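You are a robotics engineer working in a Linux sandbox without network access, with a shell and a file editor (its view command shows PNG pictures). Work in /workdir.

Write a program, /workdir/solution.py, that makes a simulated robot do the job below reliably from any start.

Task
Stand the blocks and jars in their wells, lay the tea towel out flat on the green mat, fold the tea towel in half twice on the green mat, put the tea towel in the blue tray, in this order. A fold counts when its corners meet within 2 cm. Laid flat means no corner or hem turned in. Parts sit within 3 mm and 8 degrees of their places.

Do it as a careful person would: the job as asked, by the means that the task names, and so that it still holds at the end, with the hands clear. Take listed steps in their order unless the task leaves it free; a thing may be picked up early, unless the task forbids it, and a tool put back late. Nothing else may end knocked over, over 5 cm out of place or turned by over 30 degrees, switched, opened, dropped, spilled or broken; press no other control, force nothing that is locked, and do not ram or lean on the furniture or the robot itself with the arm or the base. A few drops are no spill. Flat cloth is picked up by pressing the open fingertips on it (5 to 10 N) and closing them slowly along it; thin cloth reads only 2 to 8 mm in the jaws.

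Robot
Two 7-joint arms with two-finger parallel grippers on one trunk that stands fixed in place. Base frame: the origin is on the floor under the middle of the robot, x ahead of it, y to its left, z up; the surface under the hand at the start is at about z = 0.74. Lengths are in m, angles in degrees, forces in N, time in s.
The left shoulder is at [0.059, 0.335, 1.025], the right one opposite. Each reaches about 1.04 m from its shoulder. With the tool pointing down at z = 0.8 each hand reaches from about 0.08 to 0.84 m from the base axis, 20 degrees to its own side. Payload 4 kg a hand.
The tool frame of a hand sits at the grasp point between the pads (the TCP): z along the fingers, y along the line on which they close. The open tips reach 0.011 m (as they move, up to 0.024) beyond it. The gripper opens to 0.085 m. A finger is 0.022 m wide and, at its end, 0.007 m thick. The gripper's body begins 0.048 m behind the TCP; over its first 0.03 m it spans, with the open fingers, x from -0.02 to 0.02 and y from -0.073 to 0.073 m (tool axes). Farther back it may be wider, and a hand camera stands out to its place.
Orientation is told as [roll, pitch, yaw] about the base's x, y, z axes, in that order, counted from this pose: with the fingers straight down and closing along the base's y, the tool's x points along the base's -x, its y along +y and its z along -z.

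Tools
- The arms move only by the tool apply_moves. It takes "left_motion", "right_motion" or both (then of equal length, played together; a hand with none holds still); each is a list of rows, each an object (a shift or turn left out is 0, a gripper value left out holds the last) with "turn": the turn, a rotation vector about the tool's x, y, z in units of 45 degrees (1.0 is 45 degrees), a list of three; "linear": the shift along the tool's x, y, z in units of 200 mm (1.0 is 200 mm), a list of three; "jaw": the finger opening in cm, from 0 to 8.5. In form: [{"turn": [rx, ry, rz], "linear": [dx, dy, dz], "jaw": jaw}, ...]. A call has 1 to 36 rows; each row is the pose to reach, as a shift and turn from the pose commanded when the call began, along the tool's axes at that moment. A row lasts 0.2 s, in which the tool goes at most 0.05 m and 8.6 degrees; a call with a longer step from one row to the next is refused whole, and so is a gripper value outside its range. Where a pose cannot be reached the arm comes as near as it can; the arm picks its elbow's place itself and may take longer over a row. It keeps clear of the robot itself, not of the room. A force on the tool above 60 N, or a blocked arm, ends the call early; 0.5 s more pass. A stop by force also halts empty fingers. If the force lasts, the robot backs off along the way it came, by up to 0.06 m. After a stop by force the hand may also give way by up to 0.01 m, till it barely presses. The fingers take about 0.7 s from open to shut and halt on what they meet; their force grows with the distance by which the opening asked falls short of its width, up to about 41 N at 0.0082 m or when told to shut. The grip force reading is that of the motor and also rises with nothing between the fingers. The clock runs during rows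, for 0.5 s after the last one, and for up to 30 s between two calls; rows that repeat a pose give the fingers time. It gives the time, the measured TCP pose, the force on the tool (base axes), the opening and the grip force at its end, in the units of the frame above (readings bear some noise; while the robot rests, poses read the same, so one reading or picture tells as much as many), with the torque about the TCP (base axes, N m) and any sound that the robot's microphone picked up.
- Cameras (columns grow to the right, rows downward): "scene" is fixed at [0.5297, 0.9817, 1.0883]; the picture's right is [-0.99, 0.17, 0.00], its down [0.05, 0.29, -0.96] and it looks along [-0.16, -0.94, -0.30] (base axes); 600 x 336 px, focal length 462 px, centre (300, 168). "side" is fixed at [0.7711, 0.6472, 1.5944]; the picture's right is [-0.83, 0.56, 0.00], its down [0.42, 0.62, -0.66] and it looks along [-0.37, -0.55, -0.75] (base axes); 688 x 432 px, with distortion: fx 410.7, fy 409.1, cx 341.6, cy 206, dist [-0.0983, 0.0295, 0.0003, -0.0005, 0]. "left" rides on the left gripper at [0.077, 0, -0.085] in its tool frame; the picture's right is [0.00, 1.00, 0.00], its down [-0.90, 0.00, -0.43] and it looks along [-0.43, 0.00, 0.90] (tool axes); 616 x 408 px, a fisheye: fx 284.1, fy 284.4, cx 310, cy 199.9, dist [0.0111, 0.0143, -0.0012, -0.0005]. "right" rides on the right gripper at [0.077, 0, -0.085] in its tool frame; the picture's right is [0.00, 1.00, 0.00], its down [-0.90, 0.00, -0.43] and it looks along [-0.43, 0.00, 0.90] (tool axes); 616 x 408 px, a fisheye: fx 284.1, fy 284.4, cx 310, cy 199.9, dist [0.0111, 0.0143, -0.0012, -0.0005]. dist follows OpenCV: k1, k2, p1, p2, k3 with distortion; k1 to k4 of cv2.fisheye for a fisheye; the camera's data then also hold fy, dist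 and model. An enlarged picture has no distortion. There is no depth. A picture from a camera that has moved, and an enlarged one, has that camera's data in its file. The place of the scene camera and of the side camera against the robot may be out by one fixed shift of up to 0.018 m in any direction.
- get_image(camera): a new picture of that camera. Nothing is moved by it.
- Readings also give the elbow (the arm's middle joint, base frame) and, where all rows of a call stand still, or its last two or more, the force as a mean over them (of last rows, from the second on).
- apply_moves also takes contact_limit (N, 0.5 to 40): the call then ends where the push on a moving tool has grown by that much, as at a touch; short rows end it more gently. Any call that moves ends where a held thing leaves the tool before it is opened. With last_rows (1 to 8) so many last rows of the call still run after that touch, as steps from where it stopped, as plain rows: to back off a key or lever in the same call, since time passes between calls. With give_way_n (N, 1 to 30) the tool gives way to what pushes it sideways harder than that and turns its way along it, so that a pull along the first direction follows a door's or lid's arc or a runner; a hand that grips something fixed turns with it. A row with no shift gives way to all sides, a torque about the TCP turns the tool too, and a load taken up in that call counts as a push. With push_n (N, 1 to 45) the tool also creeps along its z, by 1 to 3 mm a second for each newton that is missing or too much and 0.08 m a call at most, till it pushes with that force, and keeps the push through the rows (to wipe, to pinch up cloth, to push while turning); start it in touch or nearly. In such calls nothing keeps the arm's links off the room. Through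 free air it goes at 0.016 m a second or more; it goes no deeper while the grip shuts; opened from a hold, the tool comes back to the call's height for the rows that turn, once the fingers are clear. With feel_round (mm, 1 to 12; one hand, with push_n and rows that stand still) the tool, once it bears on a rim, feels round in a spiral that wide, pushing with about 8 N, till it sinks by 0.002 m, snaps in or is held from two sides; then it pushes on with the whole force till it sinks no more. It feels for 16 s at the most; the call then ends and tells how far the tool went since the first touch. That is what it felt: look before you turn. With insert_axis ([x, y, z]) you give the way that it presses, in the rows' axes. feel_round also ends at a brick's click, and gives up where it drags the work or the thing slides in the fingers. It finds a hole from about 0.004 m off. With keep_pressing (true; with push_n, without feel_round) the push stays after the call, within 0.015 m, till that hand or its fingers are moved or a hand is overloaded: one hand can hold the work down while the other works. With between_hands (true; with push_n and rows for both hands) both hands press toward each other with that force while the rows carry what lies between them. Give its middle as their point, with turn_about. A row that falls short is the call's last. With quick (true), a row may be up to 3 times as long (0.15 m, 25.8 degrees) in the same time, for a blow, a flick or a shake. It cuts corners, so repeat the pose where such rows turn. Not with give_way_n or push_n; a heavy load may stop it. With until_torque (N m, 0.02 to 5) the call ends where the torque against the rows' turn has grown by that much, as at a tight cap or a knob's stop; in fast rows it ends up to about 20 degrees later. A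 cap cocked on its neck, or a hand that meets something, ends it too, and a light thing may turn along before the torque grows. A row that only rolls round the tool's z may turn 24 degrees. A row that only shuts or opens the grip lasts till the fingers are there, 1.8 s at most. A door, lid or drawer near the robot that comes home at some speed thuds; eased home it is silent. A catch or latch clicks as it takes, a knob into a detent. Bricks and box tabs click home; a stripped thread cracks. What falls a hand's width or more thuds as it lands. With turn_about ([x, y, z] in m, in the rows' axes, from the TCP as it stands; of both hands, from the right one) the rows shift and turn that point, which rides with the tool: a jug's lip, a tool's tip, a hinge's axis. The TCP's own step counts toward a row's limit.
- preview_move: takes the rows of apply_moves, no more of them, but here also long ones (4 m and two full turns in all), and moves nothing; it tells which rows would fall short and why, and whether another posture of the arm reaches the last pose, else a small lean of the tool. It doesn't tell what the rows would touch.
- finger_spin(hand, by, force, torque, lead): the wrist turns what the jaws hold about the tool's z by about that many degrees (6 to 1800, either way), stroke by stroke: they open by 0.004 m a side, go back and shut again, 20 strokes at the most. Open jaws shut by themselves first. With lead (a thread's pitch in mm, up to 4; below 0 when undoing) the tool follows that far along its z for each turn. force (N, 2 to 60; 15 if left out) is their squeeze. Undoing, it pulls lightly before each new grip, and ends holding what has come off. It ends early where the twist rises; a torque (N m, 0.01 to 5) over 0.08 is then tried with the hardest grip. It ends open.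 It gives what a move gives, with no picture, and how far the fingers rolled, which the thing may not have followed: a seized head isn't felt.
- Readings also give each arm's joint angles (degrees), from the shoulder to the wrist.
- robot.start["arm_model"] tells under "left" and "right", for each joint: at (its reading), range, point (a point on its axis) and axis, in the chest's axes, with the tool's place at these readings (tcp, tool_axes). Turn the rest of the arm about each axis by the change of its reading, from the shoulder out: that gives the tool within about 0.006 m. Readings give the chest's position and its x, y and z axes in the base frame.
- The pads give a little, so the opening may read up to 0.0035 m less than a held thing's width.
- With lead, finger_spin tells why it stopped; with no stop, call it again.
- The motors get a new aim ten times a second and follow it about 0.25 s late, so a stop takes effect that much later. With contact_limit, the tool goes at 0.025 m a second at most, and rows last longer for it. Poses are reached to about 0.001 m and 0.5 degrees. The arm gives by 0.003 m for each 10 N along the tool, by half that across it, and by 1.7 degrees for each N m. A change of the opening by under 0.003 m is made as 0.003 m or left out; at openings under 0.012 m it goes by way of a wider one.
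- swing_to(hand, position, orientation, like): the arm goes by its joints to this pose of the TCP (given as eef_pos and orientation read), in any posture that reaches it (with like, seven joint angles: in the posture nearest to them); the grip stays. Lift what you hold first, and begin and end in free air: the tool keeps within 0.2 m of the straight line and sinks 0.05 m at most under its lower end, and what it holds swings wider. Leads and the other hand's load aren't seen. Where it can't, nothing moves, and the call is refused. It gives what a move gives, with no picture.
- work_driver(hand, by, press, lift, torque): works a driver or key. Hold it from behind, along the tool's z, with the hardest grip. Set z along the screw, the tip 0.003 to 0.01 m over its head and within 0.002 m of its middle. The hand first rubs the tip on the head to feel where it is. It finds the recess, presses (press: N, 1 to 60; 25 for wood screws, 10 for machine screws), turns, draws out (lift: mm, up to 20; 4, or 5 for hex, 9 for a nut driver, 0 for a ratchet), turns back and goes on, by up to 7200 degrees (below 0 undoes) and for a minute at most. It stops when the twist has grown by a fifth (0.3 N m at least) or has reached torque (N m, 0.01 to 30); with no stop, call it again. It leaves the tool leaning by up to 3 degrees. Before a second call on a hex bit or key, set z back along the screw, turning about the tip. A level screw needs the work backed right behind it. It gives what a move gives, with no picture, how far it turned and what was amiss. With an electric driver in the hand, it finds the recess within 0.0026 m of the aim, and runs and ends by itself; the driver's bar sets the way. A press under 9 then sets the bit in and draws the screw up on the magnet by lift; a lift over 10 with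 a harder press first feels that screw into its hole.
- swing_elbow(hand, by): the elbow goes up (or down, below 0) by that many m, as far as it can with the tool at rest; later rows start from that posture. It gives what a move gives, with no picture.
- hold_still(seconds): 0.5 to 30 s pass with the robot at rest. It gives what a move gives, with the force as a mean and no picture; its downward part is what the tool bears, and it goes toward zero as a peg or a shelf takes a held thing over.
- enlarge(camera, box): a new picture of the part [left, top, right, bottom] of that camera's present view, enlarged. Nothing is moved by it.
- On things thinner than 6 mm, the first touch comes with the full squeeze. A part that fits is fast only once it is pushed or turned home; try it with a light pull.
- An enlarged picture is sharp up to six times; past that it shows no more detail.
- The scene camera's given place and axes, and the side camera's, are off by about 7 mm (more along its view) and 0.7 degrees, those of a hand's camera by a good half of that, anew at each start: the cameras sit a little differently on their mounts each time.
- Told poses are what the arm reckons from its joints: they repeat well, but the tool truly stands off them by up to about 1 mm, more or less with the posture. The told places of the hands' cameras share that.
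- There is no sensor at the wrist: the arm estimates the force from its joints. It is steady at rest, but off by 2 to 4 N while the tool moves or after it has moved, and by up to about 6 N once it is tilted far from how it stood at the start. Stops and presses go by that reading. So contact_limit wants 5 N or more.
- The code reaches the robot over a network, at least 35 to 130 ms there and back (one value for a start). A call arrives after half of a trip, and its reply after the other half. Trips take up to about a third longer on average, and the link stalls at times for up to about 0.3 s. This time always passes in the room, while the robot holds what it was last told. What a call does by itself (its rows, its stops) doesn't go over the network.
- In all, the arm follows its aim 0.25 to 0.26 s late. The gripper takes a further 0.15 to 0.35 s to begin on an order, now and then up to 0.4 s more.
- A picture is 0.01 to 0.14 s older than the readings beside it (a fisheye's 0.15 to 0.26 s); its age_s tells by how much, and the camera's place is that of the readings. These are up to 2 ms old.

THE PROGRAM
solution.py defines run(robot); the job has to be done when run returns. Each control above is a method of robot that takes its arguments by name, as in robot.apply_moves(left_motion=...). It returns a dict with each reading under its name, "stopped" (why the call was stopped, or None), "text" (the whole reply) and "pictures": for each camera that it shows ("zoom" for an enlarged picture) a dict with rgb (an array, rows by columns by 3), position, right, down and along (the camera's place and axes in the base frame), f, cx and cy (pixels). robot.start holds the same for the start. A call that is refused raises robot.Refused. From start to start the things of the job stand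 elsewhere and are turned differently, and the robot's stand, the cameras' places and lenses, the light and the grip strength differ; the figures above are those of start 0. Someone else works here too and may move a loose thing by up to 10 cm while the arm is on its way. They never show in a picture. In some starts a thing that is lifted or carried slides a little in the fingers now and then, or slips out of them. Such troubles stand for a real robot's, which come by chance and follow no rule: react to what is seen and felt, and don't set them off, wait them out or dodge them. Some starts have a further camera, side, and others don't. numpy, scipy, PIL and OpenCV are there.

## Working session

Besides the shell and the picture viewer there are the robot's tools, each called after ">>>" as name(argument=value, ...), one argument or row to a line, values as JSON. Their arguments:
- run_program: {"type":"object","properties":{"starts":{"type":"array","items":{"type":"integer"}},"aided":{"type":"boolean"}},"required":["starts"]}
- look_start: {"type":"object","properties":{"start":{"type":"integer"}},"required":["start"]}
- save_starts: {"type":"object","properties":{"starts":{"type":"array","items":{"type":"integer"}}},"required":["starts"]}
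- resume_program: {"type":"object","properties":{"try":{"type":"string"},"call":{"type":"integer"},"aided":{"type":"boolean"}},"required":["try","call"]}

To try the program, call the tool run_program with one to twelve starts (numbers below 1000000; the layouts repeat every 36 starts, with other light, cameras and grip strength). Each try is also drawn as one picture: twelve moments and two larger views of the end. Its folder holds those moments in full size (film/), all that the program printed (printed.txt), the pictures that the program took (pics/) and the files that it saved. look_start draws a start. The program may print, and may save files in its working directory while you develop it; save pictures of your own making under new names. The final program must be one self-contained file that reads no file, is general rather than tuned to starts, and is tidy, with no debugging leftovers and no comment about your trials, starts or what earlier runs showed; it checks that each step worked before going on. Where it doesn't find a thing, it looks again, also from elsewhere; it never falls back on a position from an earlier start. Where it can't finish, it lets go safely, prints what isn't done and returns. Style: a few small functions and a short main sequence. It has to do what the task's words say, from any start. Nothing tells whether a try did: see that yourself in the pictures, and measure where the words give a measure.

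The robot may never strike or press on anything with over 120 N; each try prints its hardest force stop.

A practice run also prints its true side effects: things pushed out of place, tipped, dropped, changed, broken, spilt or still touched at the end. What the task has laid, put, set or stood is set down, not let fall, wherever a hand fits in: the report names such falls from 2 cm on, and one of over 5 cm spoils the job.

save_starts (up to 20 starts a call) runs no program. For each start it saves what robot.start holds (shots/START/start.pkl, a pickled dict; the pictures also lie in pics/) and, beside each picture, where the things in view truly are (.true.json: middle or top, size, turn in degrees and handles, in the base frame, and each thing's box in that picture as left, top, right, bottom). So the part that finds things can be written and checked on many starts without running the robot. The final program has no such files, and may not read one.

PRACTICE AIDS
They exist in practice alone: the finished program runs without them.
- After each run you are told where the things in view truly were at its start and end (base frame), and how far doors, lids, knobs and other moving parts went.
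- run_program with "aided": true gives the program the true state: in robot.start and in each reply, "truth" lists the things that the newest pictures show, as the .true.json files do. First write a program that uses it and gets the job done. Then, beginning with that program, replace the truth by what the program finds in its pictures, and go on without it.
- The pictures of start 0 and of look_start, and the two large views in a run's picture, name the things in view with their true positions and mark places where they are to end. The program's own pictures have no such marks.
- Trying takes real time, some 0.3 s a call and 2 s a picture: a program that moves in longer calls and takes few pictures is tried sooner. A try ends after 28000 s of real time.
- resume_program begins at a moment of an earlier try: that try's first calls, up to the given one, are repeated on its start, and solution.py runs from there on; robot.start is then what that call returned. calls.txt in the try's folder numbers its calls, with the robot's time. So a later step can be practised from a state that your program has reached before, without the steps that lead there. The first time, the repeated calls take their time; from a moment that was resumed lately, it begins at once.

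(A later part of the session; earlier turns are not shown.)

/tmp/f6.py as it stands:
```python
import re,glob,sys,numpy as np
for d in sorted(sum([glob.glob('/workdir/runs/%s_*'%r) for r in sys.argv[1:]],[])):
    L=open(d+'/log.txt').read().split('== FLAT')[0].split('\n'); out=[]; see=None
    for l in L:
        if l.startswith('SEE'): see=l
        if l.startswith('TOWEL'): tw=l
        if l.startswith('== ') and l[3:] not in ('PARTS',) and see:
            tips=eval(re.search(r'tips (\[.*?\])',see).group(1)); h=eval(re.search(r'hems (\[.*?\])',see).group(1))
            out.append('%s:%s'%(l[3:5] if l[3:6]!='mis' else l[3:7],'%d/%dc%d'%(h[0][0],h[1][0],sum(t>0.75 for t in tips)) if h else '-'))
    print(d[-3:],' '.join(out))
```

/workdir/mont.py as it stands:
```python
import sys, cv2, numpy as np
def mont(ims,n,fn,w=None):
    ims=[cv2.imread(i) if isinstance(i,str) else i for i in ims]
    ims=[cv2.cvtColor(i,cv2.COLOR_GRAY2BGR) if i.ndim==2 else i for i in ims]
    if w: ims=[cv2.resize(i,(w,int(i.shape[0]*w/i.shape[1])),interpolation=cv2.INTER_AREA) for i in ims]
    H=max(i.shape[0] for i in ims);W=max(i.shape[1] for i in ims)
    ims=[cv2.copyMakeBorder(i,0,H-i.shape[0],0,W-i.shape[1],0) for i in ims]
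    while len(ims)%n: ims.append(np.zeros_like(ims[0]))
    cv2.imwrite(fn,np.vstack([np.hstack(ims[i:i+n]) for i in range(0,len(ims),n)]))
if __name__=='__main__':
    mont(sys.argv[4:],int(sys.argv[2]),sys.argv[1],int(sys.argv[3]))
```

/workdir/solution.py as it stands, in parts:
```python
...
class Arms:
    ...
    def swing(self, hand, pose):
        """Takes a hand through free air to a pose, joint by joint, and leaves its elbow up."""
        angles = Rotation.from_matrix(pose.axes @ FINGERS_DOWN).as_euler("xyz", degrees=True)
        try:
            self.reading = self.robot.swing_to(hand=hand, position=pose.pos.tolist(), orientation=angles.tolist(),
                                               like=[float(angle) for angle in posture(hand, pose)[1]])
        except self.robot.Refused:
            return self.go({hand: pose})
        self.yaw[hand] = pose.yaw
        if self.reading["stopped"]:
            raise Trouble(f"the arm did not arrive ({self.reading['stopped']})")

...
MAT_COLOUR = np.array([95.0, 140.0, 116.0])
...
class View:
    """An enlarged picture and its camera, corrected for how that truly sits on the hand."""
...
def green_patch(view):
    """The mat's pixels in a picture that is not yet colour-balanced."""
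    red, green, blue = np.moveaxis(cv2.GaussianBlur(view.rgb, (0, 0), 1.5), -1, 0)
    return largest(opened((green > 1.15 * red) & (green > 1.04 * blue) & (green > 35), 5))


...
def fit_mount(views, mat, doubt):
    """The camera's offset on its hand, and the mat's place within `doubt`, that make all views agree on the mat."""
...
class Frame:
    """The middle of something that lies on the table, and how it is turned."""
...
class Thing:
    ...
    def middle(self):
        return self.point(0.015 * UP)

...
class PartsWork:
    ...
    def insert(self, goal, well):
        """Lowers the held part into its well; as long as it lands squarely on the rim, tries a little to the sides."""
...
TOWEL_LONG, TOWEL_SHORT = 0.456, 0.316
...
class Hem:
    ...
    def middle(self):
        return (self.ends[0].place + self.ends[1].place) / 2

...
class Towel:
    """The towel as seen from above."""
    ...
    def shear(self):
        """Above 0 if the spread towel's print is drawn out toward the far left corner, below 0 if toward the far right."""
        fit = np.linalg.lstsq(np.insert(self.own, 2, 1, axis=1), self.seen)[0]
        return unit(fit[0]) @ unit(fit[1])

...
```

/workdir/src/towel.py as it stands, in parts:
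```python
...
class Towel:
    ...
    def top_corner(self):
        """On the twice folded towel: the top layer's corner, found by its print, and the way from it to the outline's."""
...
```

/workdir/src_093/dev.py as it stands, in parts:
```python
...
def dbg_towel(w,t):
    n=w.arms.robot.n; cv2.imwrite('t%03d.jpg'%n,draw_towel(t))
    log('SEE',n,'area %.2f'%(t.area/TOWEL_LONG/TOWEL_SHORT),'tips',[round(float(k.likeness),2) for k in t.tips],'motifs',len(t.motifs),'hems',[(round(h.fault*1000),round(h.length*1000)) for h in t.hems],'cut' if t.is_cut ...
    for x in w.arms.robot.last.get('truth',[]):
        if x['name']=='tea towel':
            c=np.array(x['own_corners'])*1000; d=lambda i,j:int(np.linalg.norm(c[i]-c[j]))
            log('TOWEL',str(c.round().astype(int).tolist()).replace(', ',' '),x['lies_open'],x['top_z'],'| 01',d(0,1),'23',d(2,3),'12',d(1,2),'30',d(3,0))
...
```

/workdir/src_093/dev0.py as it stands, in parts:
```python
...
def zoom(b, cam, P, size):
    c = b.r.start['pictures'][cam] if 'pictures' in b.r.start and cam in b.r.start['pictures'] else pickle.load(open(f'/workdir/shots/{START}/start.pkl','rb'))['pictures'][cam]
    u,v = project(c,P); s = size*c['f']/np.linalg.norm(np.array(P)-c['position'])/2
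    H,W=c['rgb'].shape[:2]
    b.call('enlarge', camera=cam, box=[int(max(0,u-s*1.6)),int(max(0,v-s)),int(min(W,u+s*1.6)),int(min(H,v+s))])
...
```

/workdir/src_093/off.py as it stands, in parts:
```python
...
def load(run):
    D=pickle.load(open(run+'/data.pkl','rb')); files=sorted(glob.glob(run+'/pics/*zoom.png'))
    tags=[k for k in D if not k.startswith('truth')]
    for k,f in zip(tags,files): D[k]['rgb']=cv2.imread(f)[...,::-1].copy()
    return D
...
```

```bash
cd /workdir; cat > seq.py <<'E'
# offline: draws every towel survey of a run
import sys,glob,json,re,os; sys.path.insert(0,'/workdir')
from solution import *
def pic(f):
    d=json.load(open(f[:-4]+'.json')); d={k:np.array(v) if isinstance(v,list) else v for k,v in d.items()}; d['rgb']=cv2.imread(f)[...,::-1].copy(); return d
def setup(run,matxy):
    Z=sorted(glob.glob(run+'/pics/*zoom.png'),key=lambda f:int(os.path.basename(f).split('_')[0])); mat=Frame(np.array(matxy),0.0); E={}
    for h,i,n in (('left',0,7),('right',8,2)):
        v=View(pic(Z[i])); g=MAT_COLOUR/np.median(v.rgb[green_patch(v)],0)
        m,_=fit_mount([View(pic(f),gain=g) for f in Z[i+1:i+1+n]],mat,0.00002); E[h]=(m,g)
    return Z,mat,E
def draw(t,tag):
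    im=np.clip(t.top.rgb,0,255).astype(np.uint8)[...,::-1].copy(); px=lambda p: tuple(((p-t.top.corner)*1000).round().astype(int).tolist())
    cv2.polylines(im,[((t.rim-t.top.corner)*1000).round().astype(np.int32)],True,(255,0,255),1)
    for k in t.tips: cv2.circle(im,px(k.place),6,(0,0,255) if k.is_corner else (255,0,0),1)
    for h in t.hems: cv2.drawMarker(im,px(h.worst),(0,255,255),cv2.MARKER_CROSS,10,2)
    im=im.transpose(1,0,2)[::-1,::-1][150:-30,90:-90].copy(); cv2.putText(im,tag,(5,20),0,0.7,(255,255,255),2); return im
def towels(run,matxy):
    Z,mat,E=setup(run,matxy)
    for f in Z[11:]:
        p=pic(f)
        if not 1.10<p['position'][2]<1.16: continue
        n=int(os.path.basename(f).split('_')[0])
        lens=json.load(open(f[:-4]+'.json'))
        hand='right' if p['position'][1]<mat.middle[1]-0.27 else 'left'
        try: yield n,Towel(View(p,*E[hand]),mat,mat.middle),mat
        except Trouble: continue
if __name__=='__main__':
    run=sys.argv[1]; os.makedirs('v/seq',exist_ok=True); ims=[]
    for n,t,mat in towels(run,eval(sys.argv[2])):
        tag='%d %s'%(n,[(round(h.fault*1000),round(h.length*1000)) for h in t.hems]); print(tag,'area %.2f'%(t.area/TOWEL_LONG/TOWEL_SHORT),'shear %.1f'%(t.shear()*456) if t.hems else '',len(t.corners),'cut'*bool(t.is_cut_off))
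        im=draw(t,tag); cv2.imwrite('v/seq/%s_%04d.png'%(run[-3:],n),im)
E
rm -rf v/seq; python3 seq.py runs/094_start335 "[0.503,0.12]" & python3 seq.py runs/094_start331 "[0.503,0.12]" > /tmp/331.txt; wait; echo; cat /tmp/331.txt; cat runs/094_start335/pics/005_zoom.json
```

```text
279 [] area 0.21  1 
292 [] area 0.30  0 cut
309 [] area 0.60  2 
328 [(27, 424), (21, 455)] area 0.96 shear -12.2 4 
337 [(24, 430), (24, 448)] area 0.94 shear -22.2 4 
348 [] area 0.81  4 
369 [(21, 432), (17, 452)] area 0.97 shear -8.4 3 
384 [(18, 440), (15, 450)] area 0.98 shear -7.3 4 
393 [(19, 439), (15, 451)] area 0.97 shear -7.4 4 
414 [(46, 426), (4, 449)] area 0.85 shear 10.6 2 
436 [(8, 453), (12, 439)] area 0.98 shear 12.1 3 
451 [(7, 453), (4, 446)] area 1.00 shear 7.3 4 
471 [(53, 402), (46, 417)] area 0.82 shear -3.8 1 
473 [(55, 403), (48, 420)] area 0.82 shear -2.5 1 
483 [(54, 409), (46, 419)] area 0.83 shear 8.6 1 
492 [] area 0.47  1 
506 [] area 0.36  0 cut
523 [] area 0.68  1 cut
530 [] area 0.61  1 
532 [] area 0.61  1 
552 [(11, 448), (35, 402)] area 0.91 shear 24.4 2 
573 [(20, 433), (44, 420)] area 0.89 shear 5.1 3 
583 [(15, 431), (39, 411)] area 0.87 shear 33.4 3 
597 [(13, 438), (49, 420)] area 0.89 shear 10.0 3 
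606 [(14, 433), (42, 419)] area 0.87 shear 26.4 3 
621 [(13, 445), (52, 420)] area 0.89 shear 9.4 3 
630 [(14, 428), (45, 422)] area 0.87 shear 32.8 3 
644 [(13, 451), (28, 434)] area 0.98 shear 10.4 3 
654 [(11, 449), (25, 426)] area 0.96 shear 22.8 4 
664 [(11, 449), (26, 426)] area 0.96 shear 21.9 3 
685 [(5, 457), (54, 417)] area 0.81 shear -32.6 3 

287 [] area 0.27  1 
301 [] area 0.41  1 cut
319 [] area 0.63  2 cut
338 [(35, 416), (33, 428)] area 0.92 shear -12.4 2 
348 [(34, 417), (34, 428)] area 0.93 shear -12.3 2 
358 [] area 0.80  3 
381 [(35, 413), (30, 427)] area 0.93 shear -8.7 3 
390 [(35, 415), (30, 425)] area 0.93 shear -8.9 3 
401 [] area 0.80  2 
422 [(35, 415), (32, 424)] area 0.92 shear -5.7 2 
431 [(35, 416), (32, 424)] area 0.92 shear -5.6 2 
441 [] area 0.80  3 
462 [(36, 412), (32, 424)] area 0.92 shear -4.6 2 
472 [(34, 413), (32, 423)] area 0.92 shear -4.5 2 
482 [] area 0.80  2 
495 [] area 0.39  0 cut
512 [] area 0.54  2 cut
532 [(12, 448), (25, 439)] area 0.98 shear -3.1 2 
534 [(12, 451), (25, 441)] area 0.99 shear -3.4 2 
548 [(12, 448), (20, 448)] area 1.00 shear 2.8 2 
558 [(12, 449), (20, 447)] area 1.00 shear 1.9 2 
579 [(13, 443), (60, 395)] area 0.80 shear 9.3 2 
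589 [(8, 453), (60, 394)] area 0.80 shear 9.2 2 
610 [(15, 440), (3, 447)] area 1.00 shear 1.5 3 
625 [(11, 446), (3, 449)] area 1.00 shear 2.4 4 
634 [(8, 451), (3, 448)] area 1.00 shear 2.4 4 
654 [] area 0.52  2 
685 [] area 0.27  1 
687 [] area 0.26  1 
691 [] area 0.26  1 cut
720 [] area 0.10  1 
{"position": [0.5884, 0.1, 1.1502], "right": [0.0034, -1.0, -0.004], "down": [-0.9014, -0.0049, 0.433], "along": [-0.433, 0.0022, -0.9014], "f": 279.1, "cx": 307.8, "cy": 362.8, "age_s": 0.219}
```

```bash
cd /workdir; python3 mont.py v/m.png 5 400 $(ls v/seq/335_*.png | sed -n '4,15p;20,31p' | head -25); python3 mont.py v/m2.png 5 400 $(ls v/seq/331_*.png | sed -n '4,9p;17,30p')
```

```text
(no output)
```

View /workdir/v/m.png

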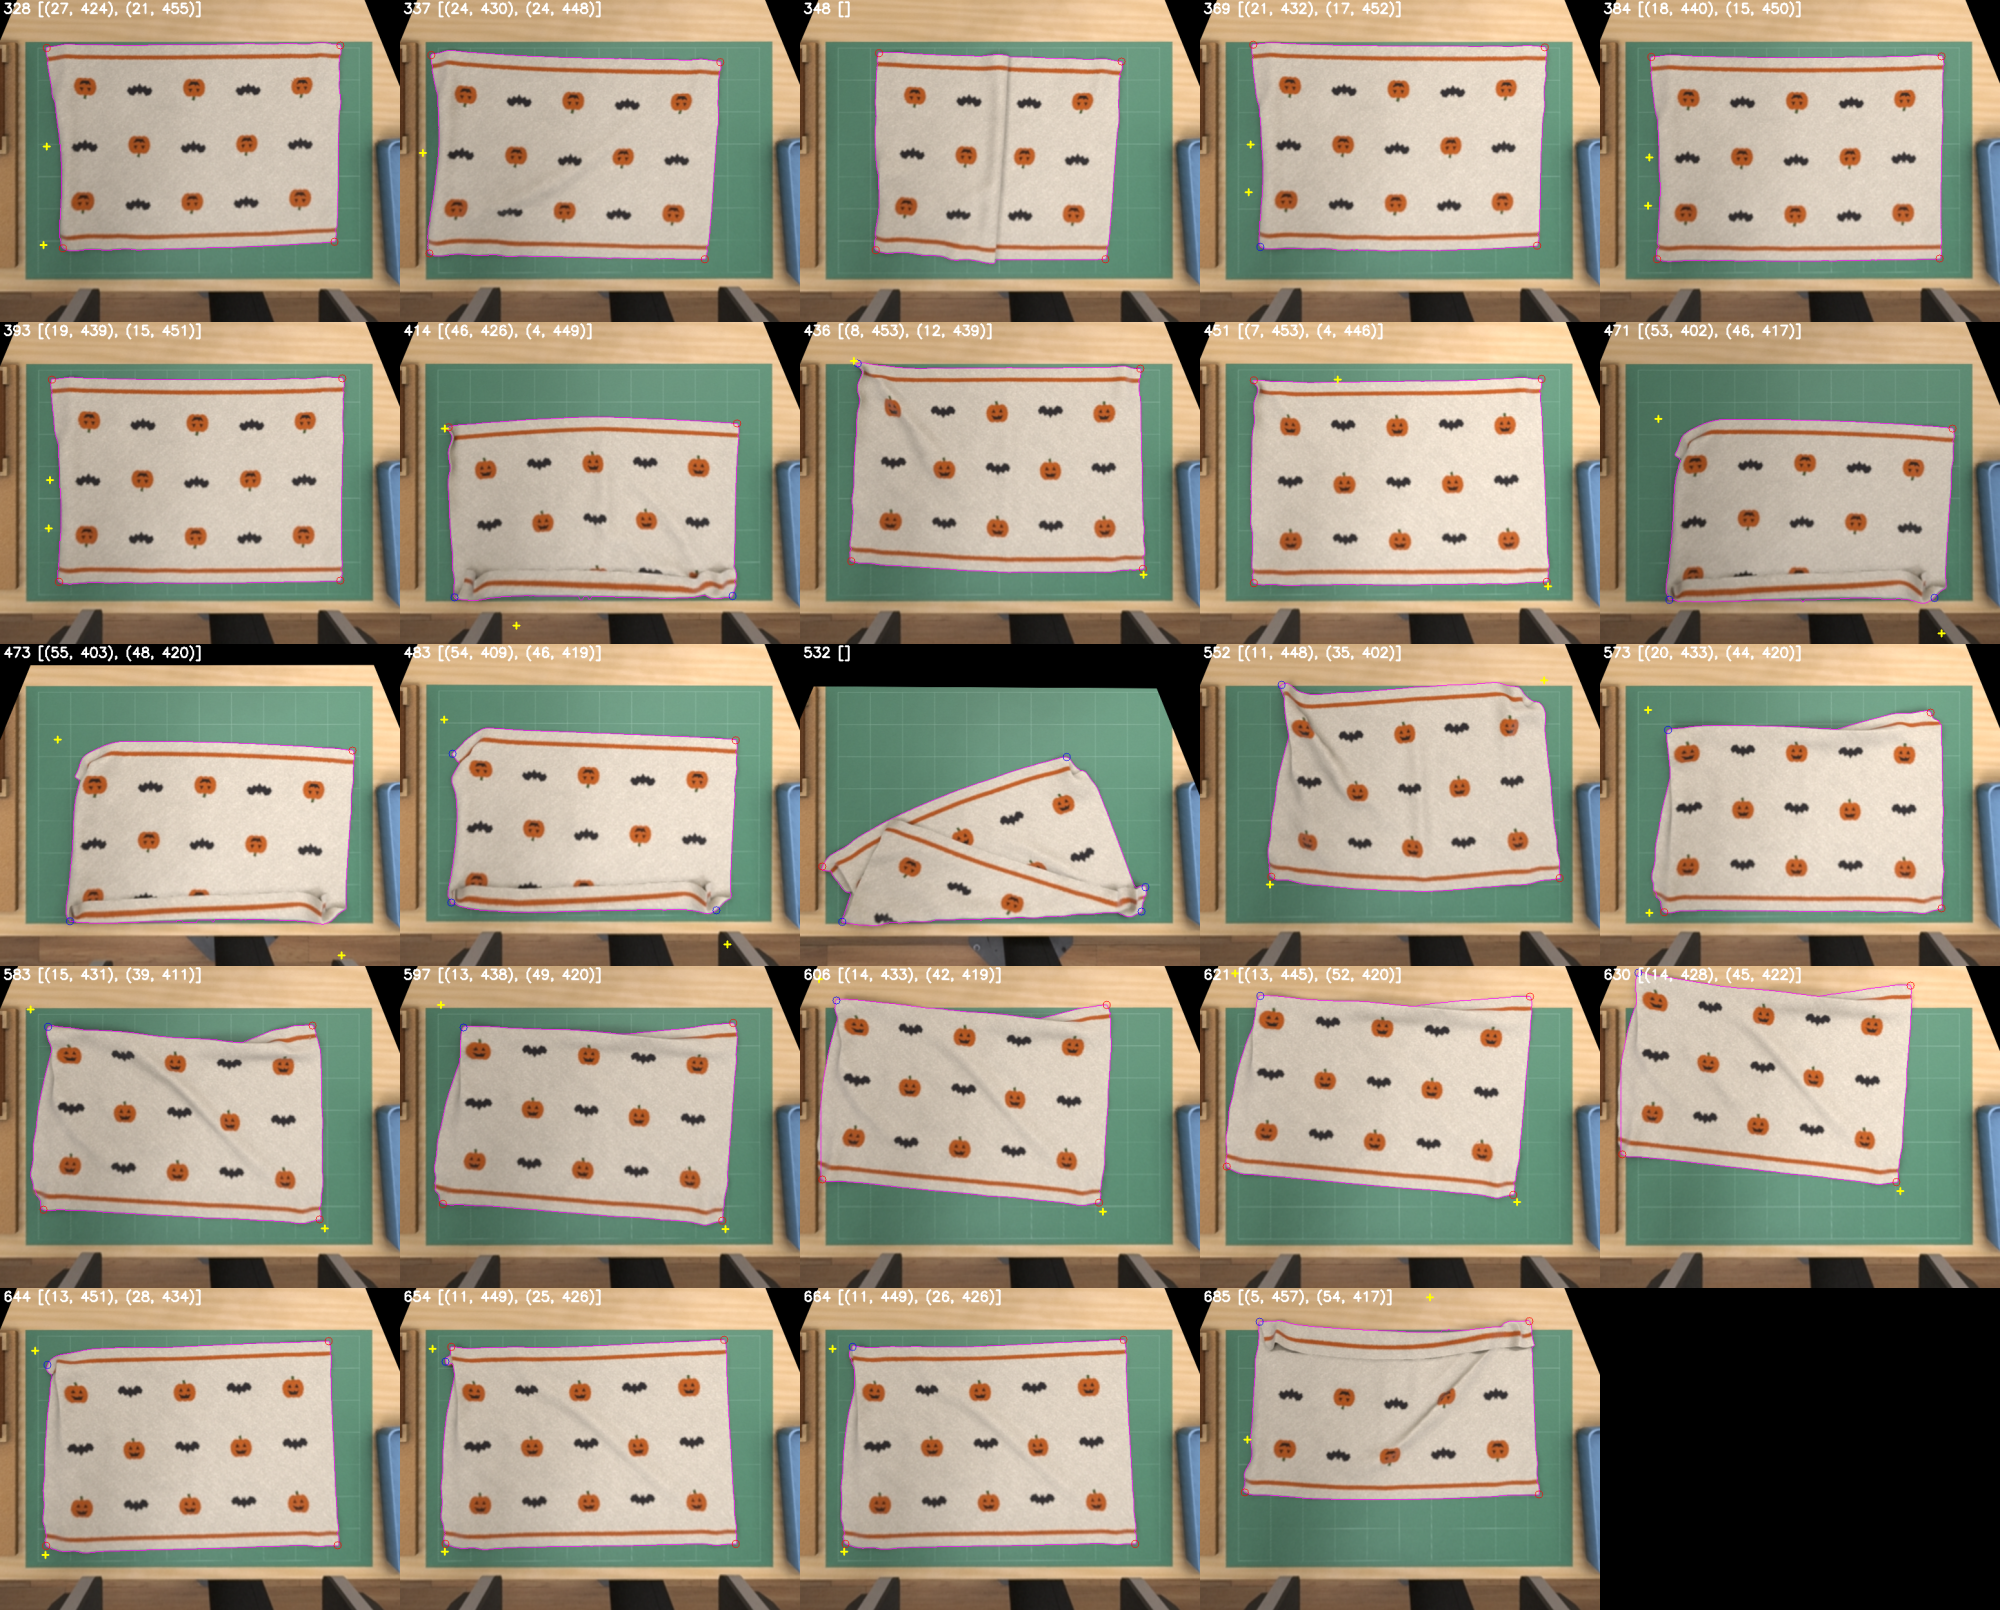

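View /workdir/v/m2.png

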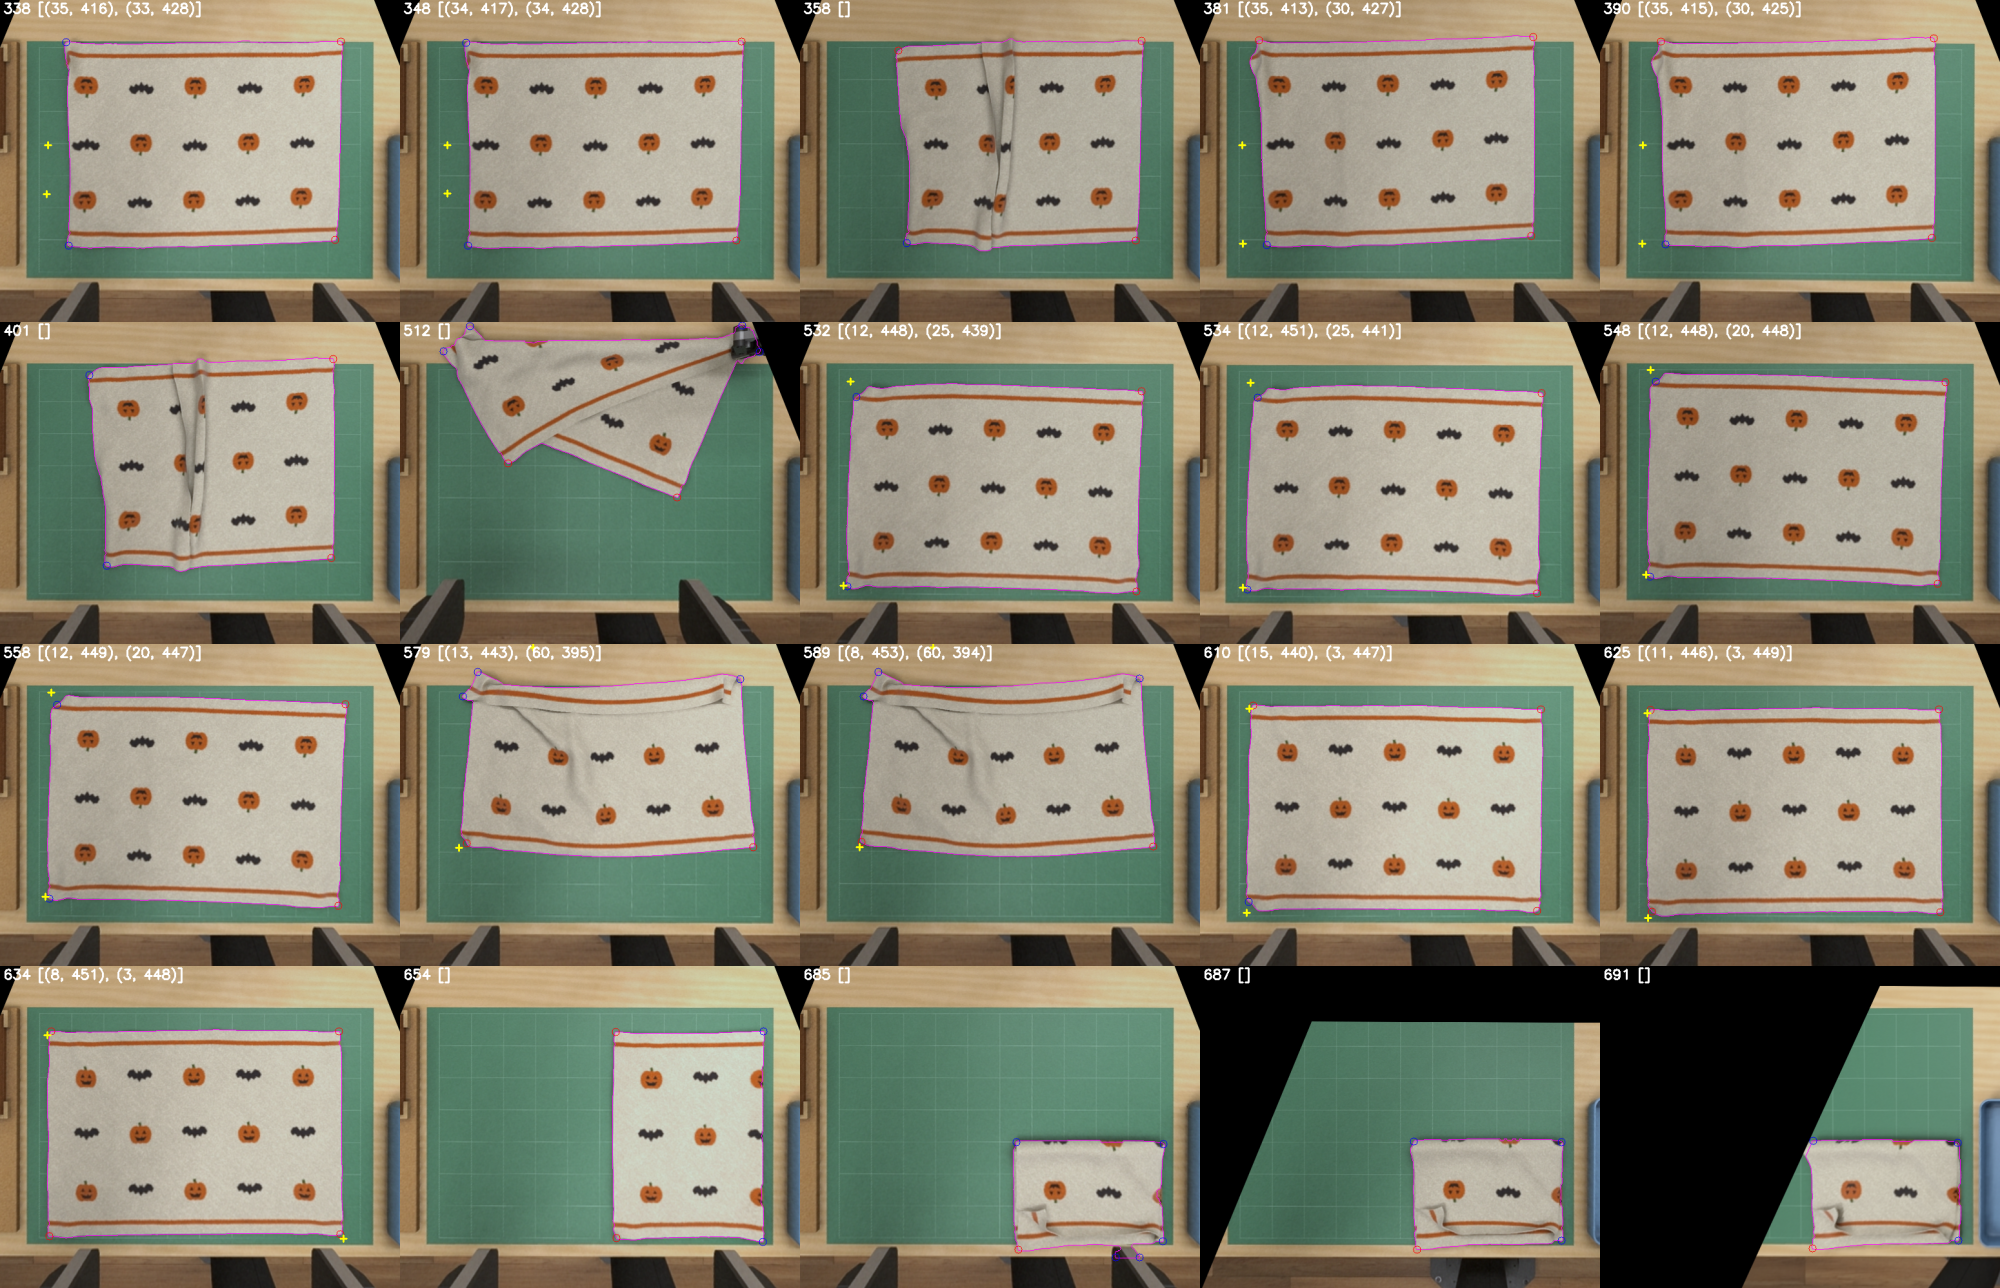

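```bash
cd /workdir; ls runs/094_start331/pics | grep png | tail -14 | tr '\n' ' '; tail -85 runs/094_start331/calls.txt | awk '{printf "%s:%s:%s ",$1,$2,substr($4,1,5)}'; cd runs/094_start331/pics; python3 /workdir/mont.py /workdir/v/m.png 4 500 $(ls *zoom.png | sort -n | tail -12); cd /workdir; python3 /tmp/f6.py 087 | head -30
```

```text
589_zoom.png 610_zoom.png 625_zoom.png 634_zoom.png 654_zoom.png 664_zoom.png 665_zoom.png 685_zoom.png 687_zoom.png 691_zoom.png 699_zoom.png 707_zoom.png 709_zoom.png 720_zoom.png 581:1236.8:enlar 582:1238.9:swing 583:1240.4:apply 584:1244.8:swing 585:1245.9:apply 586:1246.9:apply 587:1248.1:apply 588:1258.1:apply 589:1260.5:apply 590:1261.9:apply 591:1263.0:hold_ 592:1268.1:apply 593:1269.8:apply 594:1271.2:apply 595:1272.2:apply 596:1275.7:swing 597:1276.7:apply 598:1279.4:swing 599:1280.8:apply 600:1280.8:enlar 601:1286.1:swing 602:1287.6:apply 603:1294.4:swing 604:1295.5:apply 605:1296.5:apply 606:1297.7:apply 607:1301.7:apply 608:1302.7:hold_ 609:1304.5:apply 610:1304.6:enlar 611:1304.7:enlar 612:1309.8:apply 613:1311.6:apply 614:1312.6:apply 615:1313.6:apply 616:1314.6:swing 617:1316.1:apply 618:1317.1:apply 619:1318.1:swing 620:1319.6:apply 621:1320.5:apply 622:1321.5:apply 623:1325.9:apply 624:1327.1:apply 625:1328.1:apply 626:1335.6:swing 627:1336.6:apply 628:1342.5:swing 629:1343.8:apply 630:1343.9:enlar 631:1345.8:swing 632:1345.9:enlar 633:1350.6:swing 634:1352.2:swing 635:1353.5:apply 636:1353.7:enlar 637:1356.1:swing 638:1357.3:apply 639:1358.3:apply 640:1359.5:apply 641:1363.8:apply 642:1364.8:apply 643:1368.0:apply 644:1368.1:enlar 645:1371.4:apply 646:1375.6:apply 647:1377.4:apply 648:1378.4:apply 649:1379.2:apply 650:1381.5:swing 651:1382.8:apply 652:1382.8:enlar 653:1383.9:swing 654:1384.0:enlar 655:1389.0:swing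 656:1390.5:apply 657:1391.4:apply 658:1392.4:apply 659:1398.2:apply 660:1399.4:apply 661:1400.4:apply 662:1405.9:swing 663:1407.1:apply 664:1407.2:enlar 665:1409.0:swing 226 pu:3/9c4 sl:2/7c4 sl:1/8c4
242 mish:- pu:- mish:- pu:- pu:12/11c3 sl:0/11c4 sl:12/6c3
245 pu:3/16c4 sl:2/16c4 sl:4/10c4 sl:2/14c3 re:5/9c4
248 pu:3/9c4 sl:1/8c4
249 pu:- pu:86/26c2 re:3/12c4 sl:1/11c4 sl:1/7c4
251 pu:4/7c4 sl:3/6c4
253 pu:30/10c3 re:30/29c2 miss:35/31c2 tu:51/23c2 miss:47/29c1 miss:45/38c1 re:7/12c3
259 pu:3/9c4 sl:1/8c4
261 mish:- pu:- pu:18/18c2 sl:23/9c2 sl:22/9c2 re:12/15c3 sl:12/9c3
264 pu:3/8c4 sl:3/7c4
274 pu:- pu:18/9c3 sl:22/8c3 sl:21/8c3 re:21/8c3 sl:20/8c3 sl:20/8c3
279 pu:4/8c4 sl:12/8c3 sl:12/6c3 re:12/7c3 sl:12/7c3 sl:12/6c3 wi:2/6c4
```

View /workdir/v/m.png

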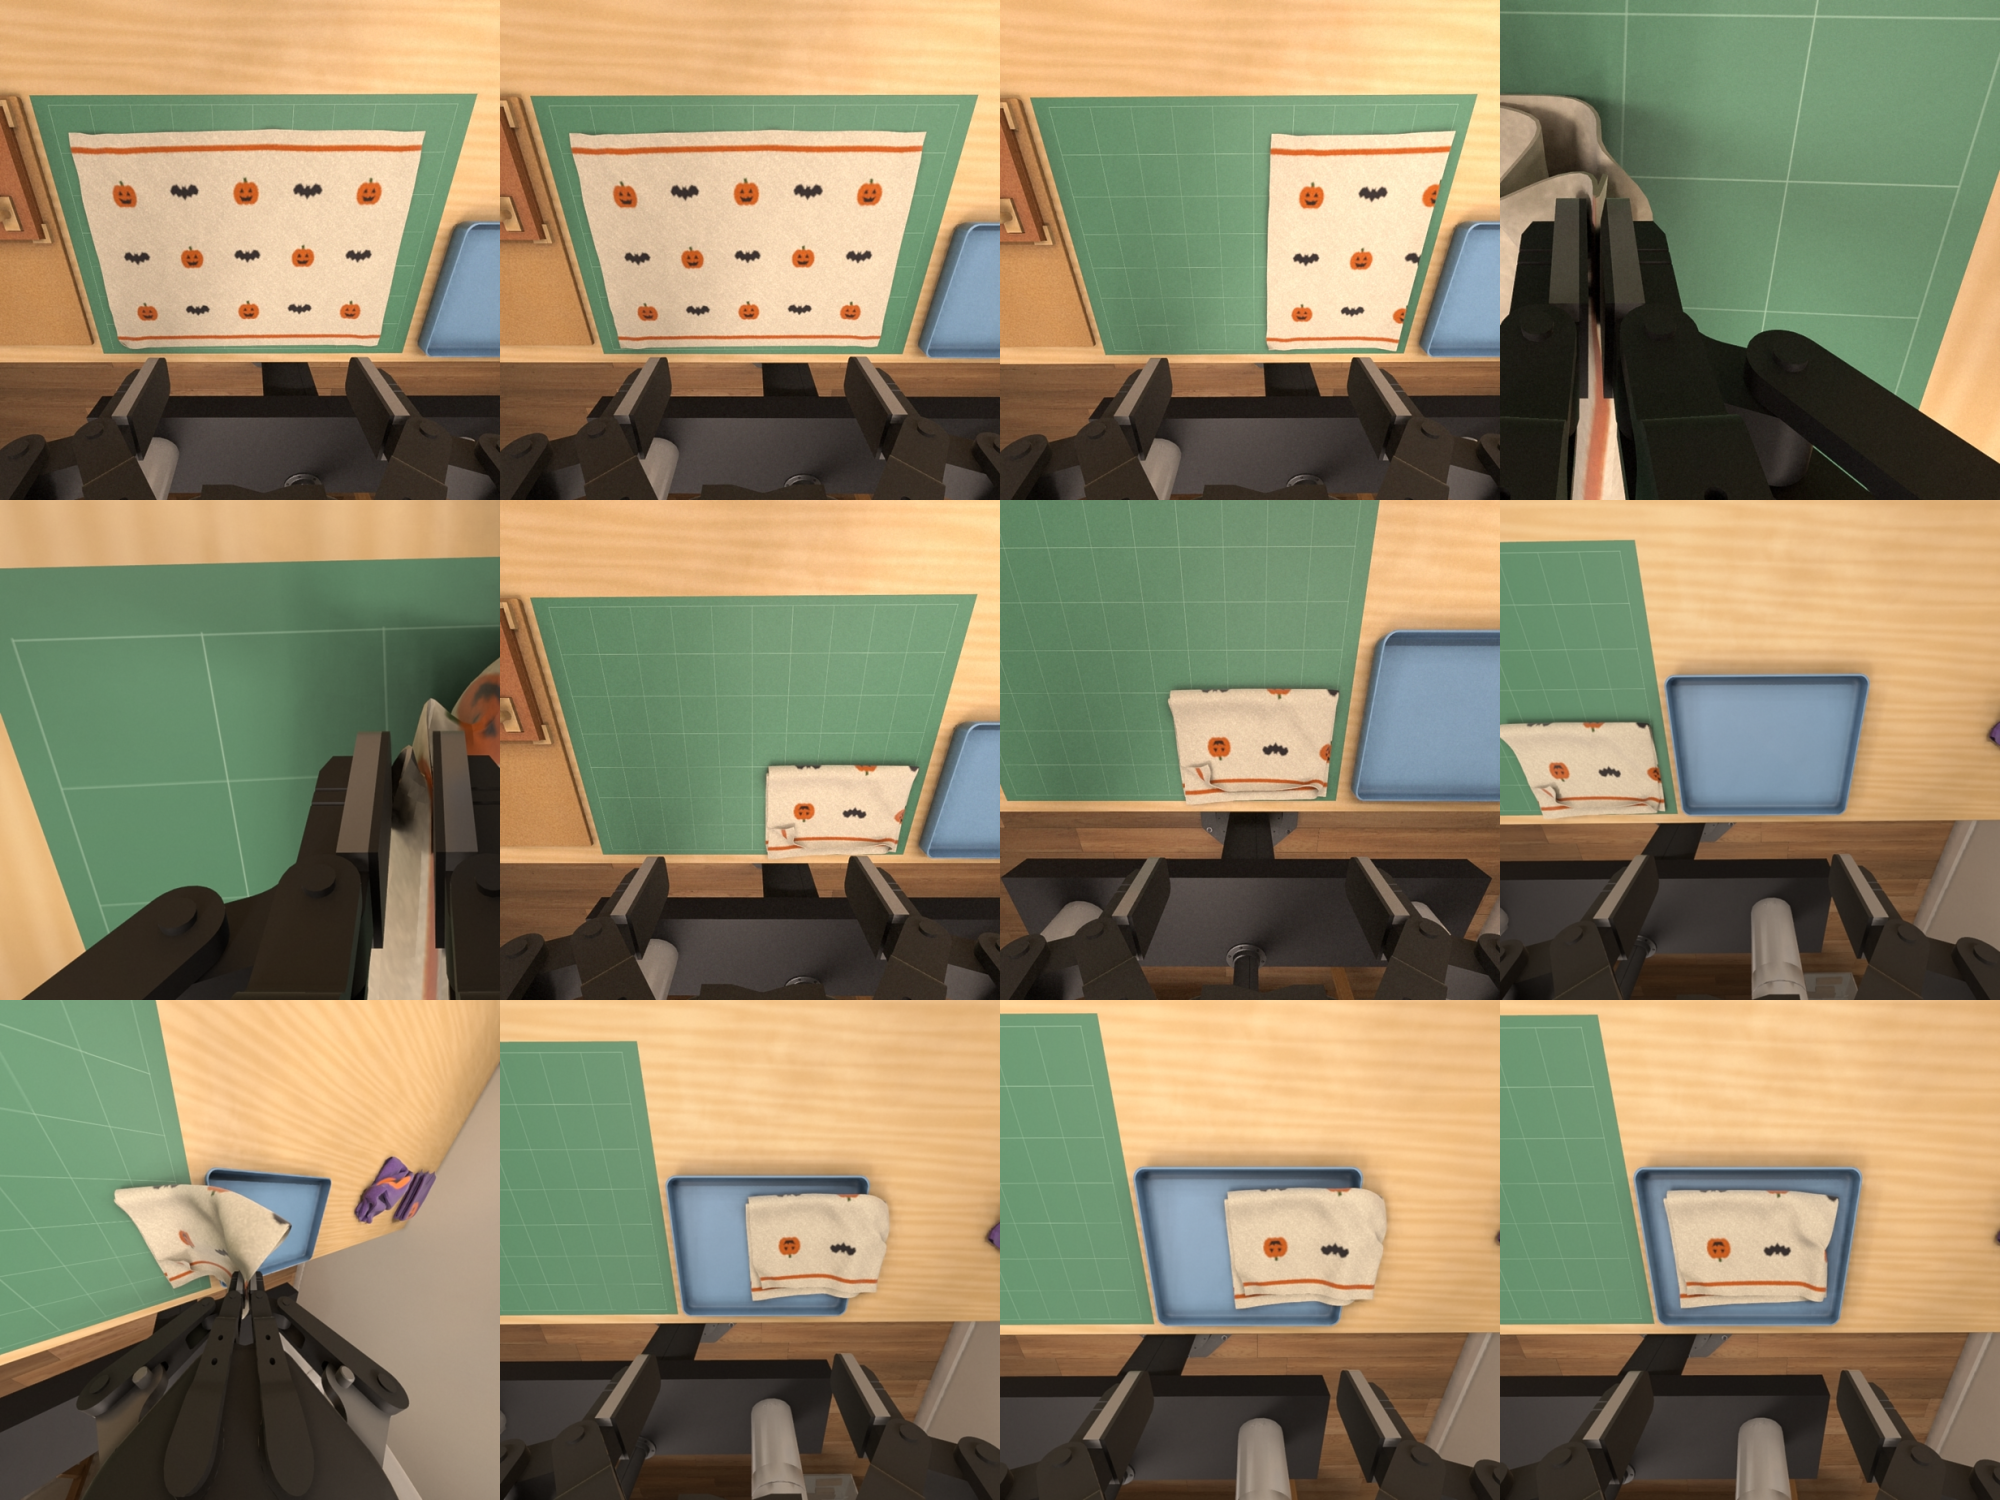

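```bash
cd /workdir; cat > f2.py <<'E'
# offline: fold-2 and final pictures
from seq import *
import pickle
MATS={324:(.503,.07),325:(.403,.12),326:(.553,.02),327:(.403,.07),328:(.403,.02),329:(.453,.07),330:(.503,.12),331:(.503,.12),332:(.553,.07),333:(.403,.12),334:(.553,.07),335:(.503,.12)}
def crop(t,tag):
    m=t.middle; c=((m-t.top.corner)*1000).astype(int); im=np.clip(t.top.rgb,0,255).astype(np.uint8)[...,::-1].copy()
    im=im[max(c[1]-140,0):c[1]+140,max(c[0]-105,0):c[0]+105].transpose(1,0,2)[::-1,::-1].copy(); im=cv2.resize(im,(560,420),interpolation=cv2.INTER_CUBIC); cv2.putText(im,tag,(5,20),0,0.7,(255,255,255),2); return im
if __name__=='__main__':
  for s in map(int,sys.argv[1:]):
    run='runs/094_start%d'%s; Z,mat,E=setup(run,MATS[s]); out={}
    for f in Z[-18:]:
        p=pic(f); n=int(os.path.basename(f).split('_')[0])
        if not 1.10<p['position'][2]<1.16: continue
        hand='right' if p['position'][1]<mat.middle[1]-0.1 else 'left'
        last=f==Z[-1]
        spot=p['position'][:2]-[0.075,0]
        try: t=Towel(View(p,*E[hand]),mat,spot,0.752 if last else 0.742)
        except Trouble: continue
        a=t.area/TOWEL_LONG/TOWEL_SHORT
        if t.hems and 'f2' not in out: out['flat']=([(round(h.fault*1000),round(h.length*1000)) for h in t.hems],round(t.shear()*456,1))
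        if last or (0.22<a<0.33 and hand=='left' and 'flat' in out):
            k='end' if last else 'f2'; g=(t.top_corner()[1]*1000).round(); out[k]=(n,g.tolist())
            cv2.imwrite('v/seq/%s_%d.png'%(k,s),crop(t,'%d %s %s'%(s,k,g)))
            pickle.dump((p,E[hand],mat,spot),open('v/seq/%s_%d.pkl'%(k,s),'wb'))
    print(s,out)
E
python3 f2.py 324 325 326 327 328 329 > /tmp/a.txt & python3 f2.py 330 331 332 333 334 > /tmp/b.txt; wait; cat /tmp/a.txt /tmp/b.txt; python3 mont.py v/m.png 4 500 v/seq/f2_*.png; python3 mont.py v/m2.png 4 500 v/seq/end_*.png
```

```text
324 {'flat': ([(2, 456), (9, 451)], np.float64(-8.7)), 'f2': (403, [-7.0, 4.0]), 'end': (444, [-8.0, 3.0])}
325 {'flat': ([(2, 451), (6, 457)], np.float64(-7.6)), 'f2': (503, [-3.0, 11.0]), 'end': (536, [-3.0, 9.0])}
326 {'flat': ([(2, 459), (5, 452)], np.float64(-2.7)), 'f2': (495, [-11.0, 6.0]), 'end': (528, [-7.0, 8.0])}
327 {'flat': ([(3, 455), (6, 450)], np.float64(-9.6)), 'f2': (392, [-8.0, 4.0]), 'end': (436, [-9.0, 6.0])}
328 {'flat': ([(4, 451), (8, 454)], np.float64(-5.5)), 'f2': (814, [-8.0, 4.0]), 'end': (861, [-12.0, 4.0])}
329 {'flat': ([(2, 456), (6, 450)], np.float64(-11.9)), 'f2': (455, [-10.0, 2.0]), 'end': (485, [-12.0, 3.0])}
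330 {'flat': ([(1, 456), (8, 446)], np.float64(-13.8)), 'f2': (470, [-9.0, 6.0]), 'end': (504, [-5.0, 9.0])}
331 {'flat': ([(8, 452), (3, 448)], np.float64(2.5)), 'f2': (685, [-3.0, 2.0]), 'end': (720, [-22.0, 9.0])}
332 {'flat': ([(2, 455), (6, 450)], np.float64(-0.6)), 'f2': (382, [-10.0, 3.0]), 'end': (416, [-9.0, 5.0])}
333 {'flat': ([(2, 456), (9, 449)], np.float64(-9.6)), 'f2': (392, [-10.0, 9.0]), 'end': (433, [-5.0, 11.0])}
334 {'flat': ([(1, 457), (9, 454)], np.float64(-11.1)), 'f2': (433, [-8.0, 10.0]), 'end': (466, [-8.0, 8.0])}
```

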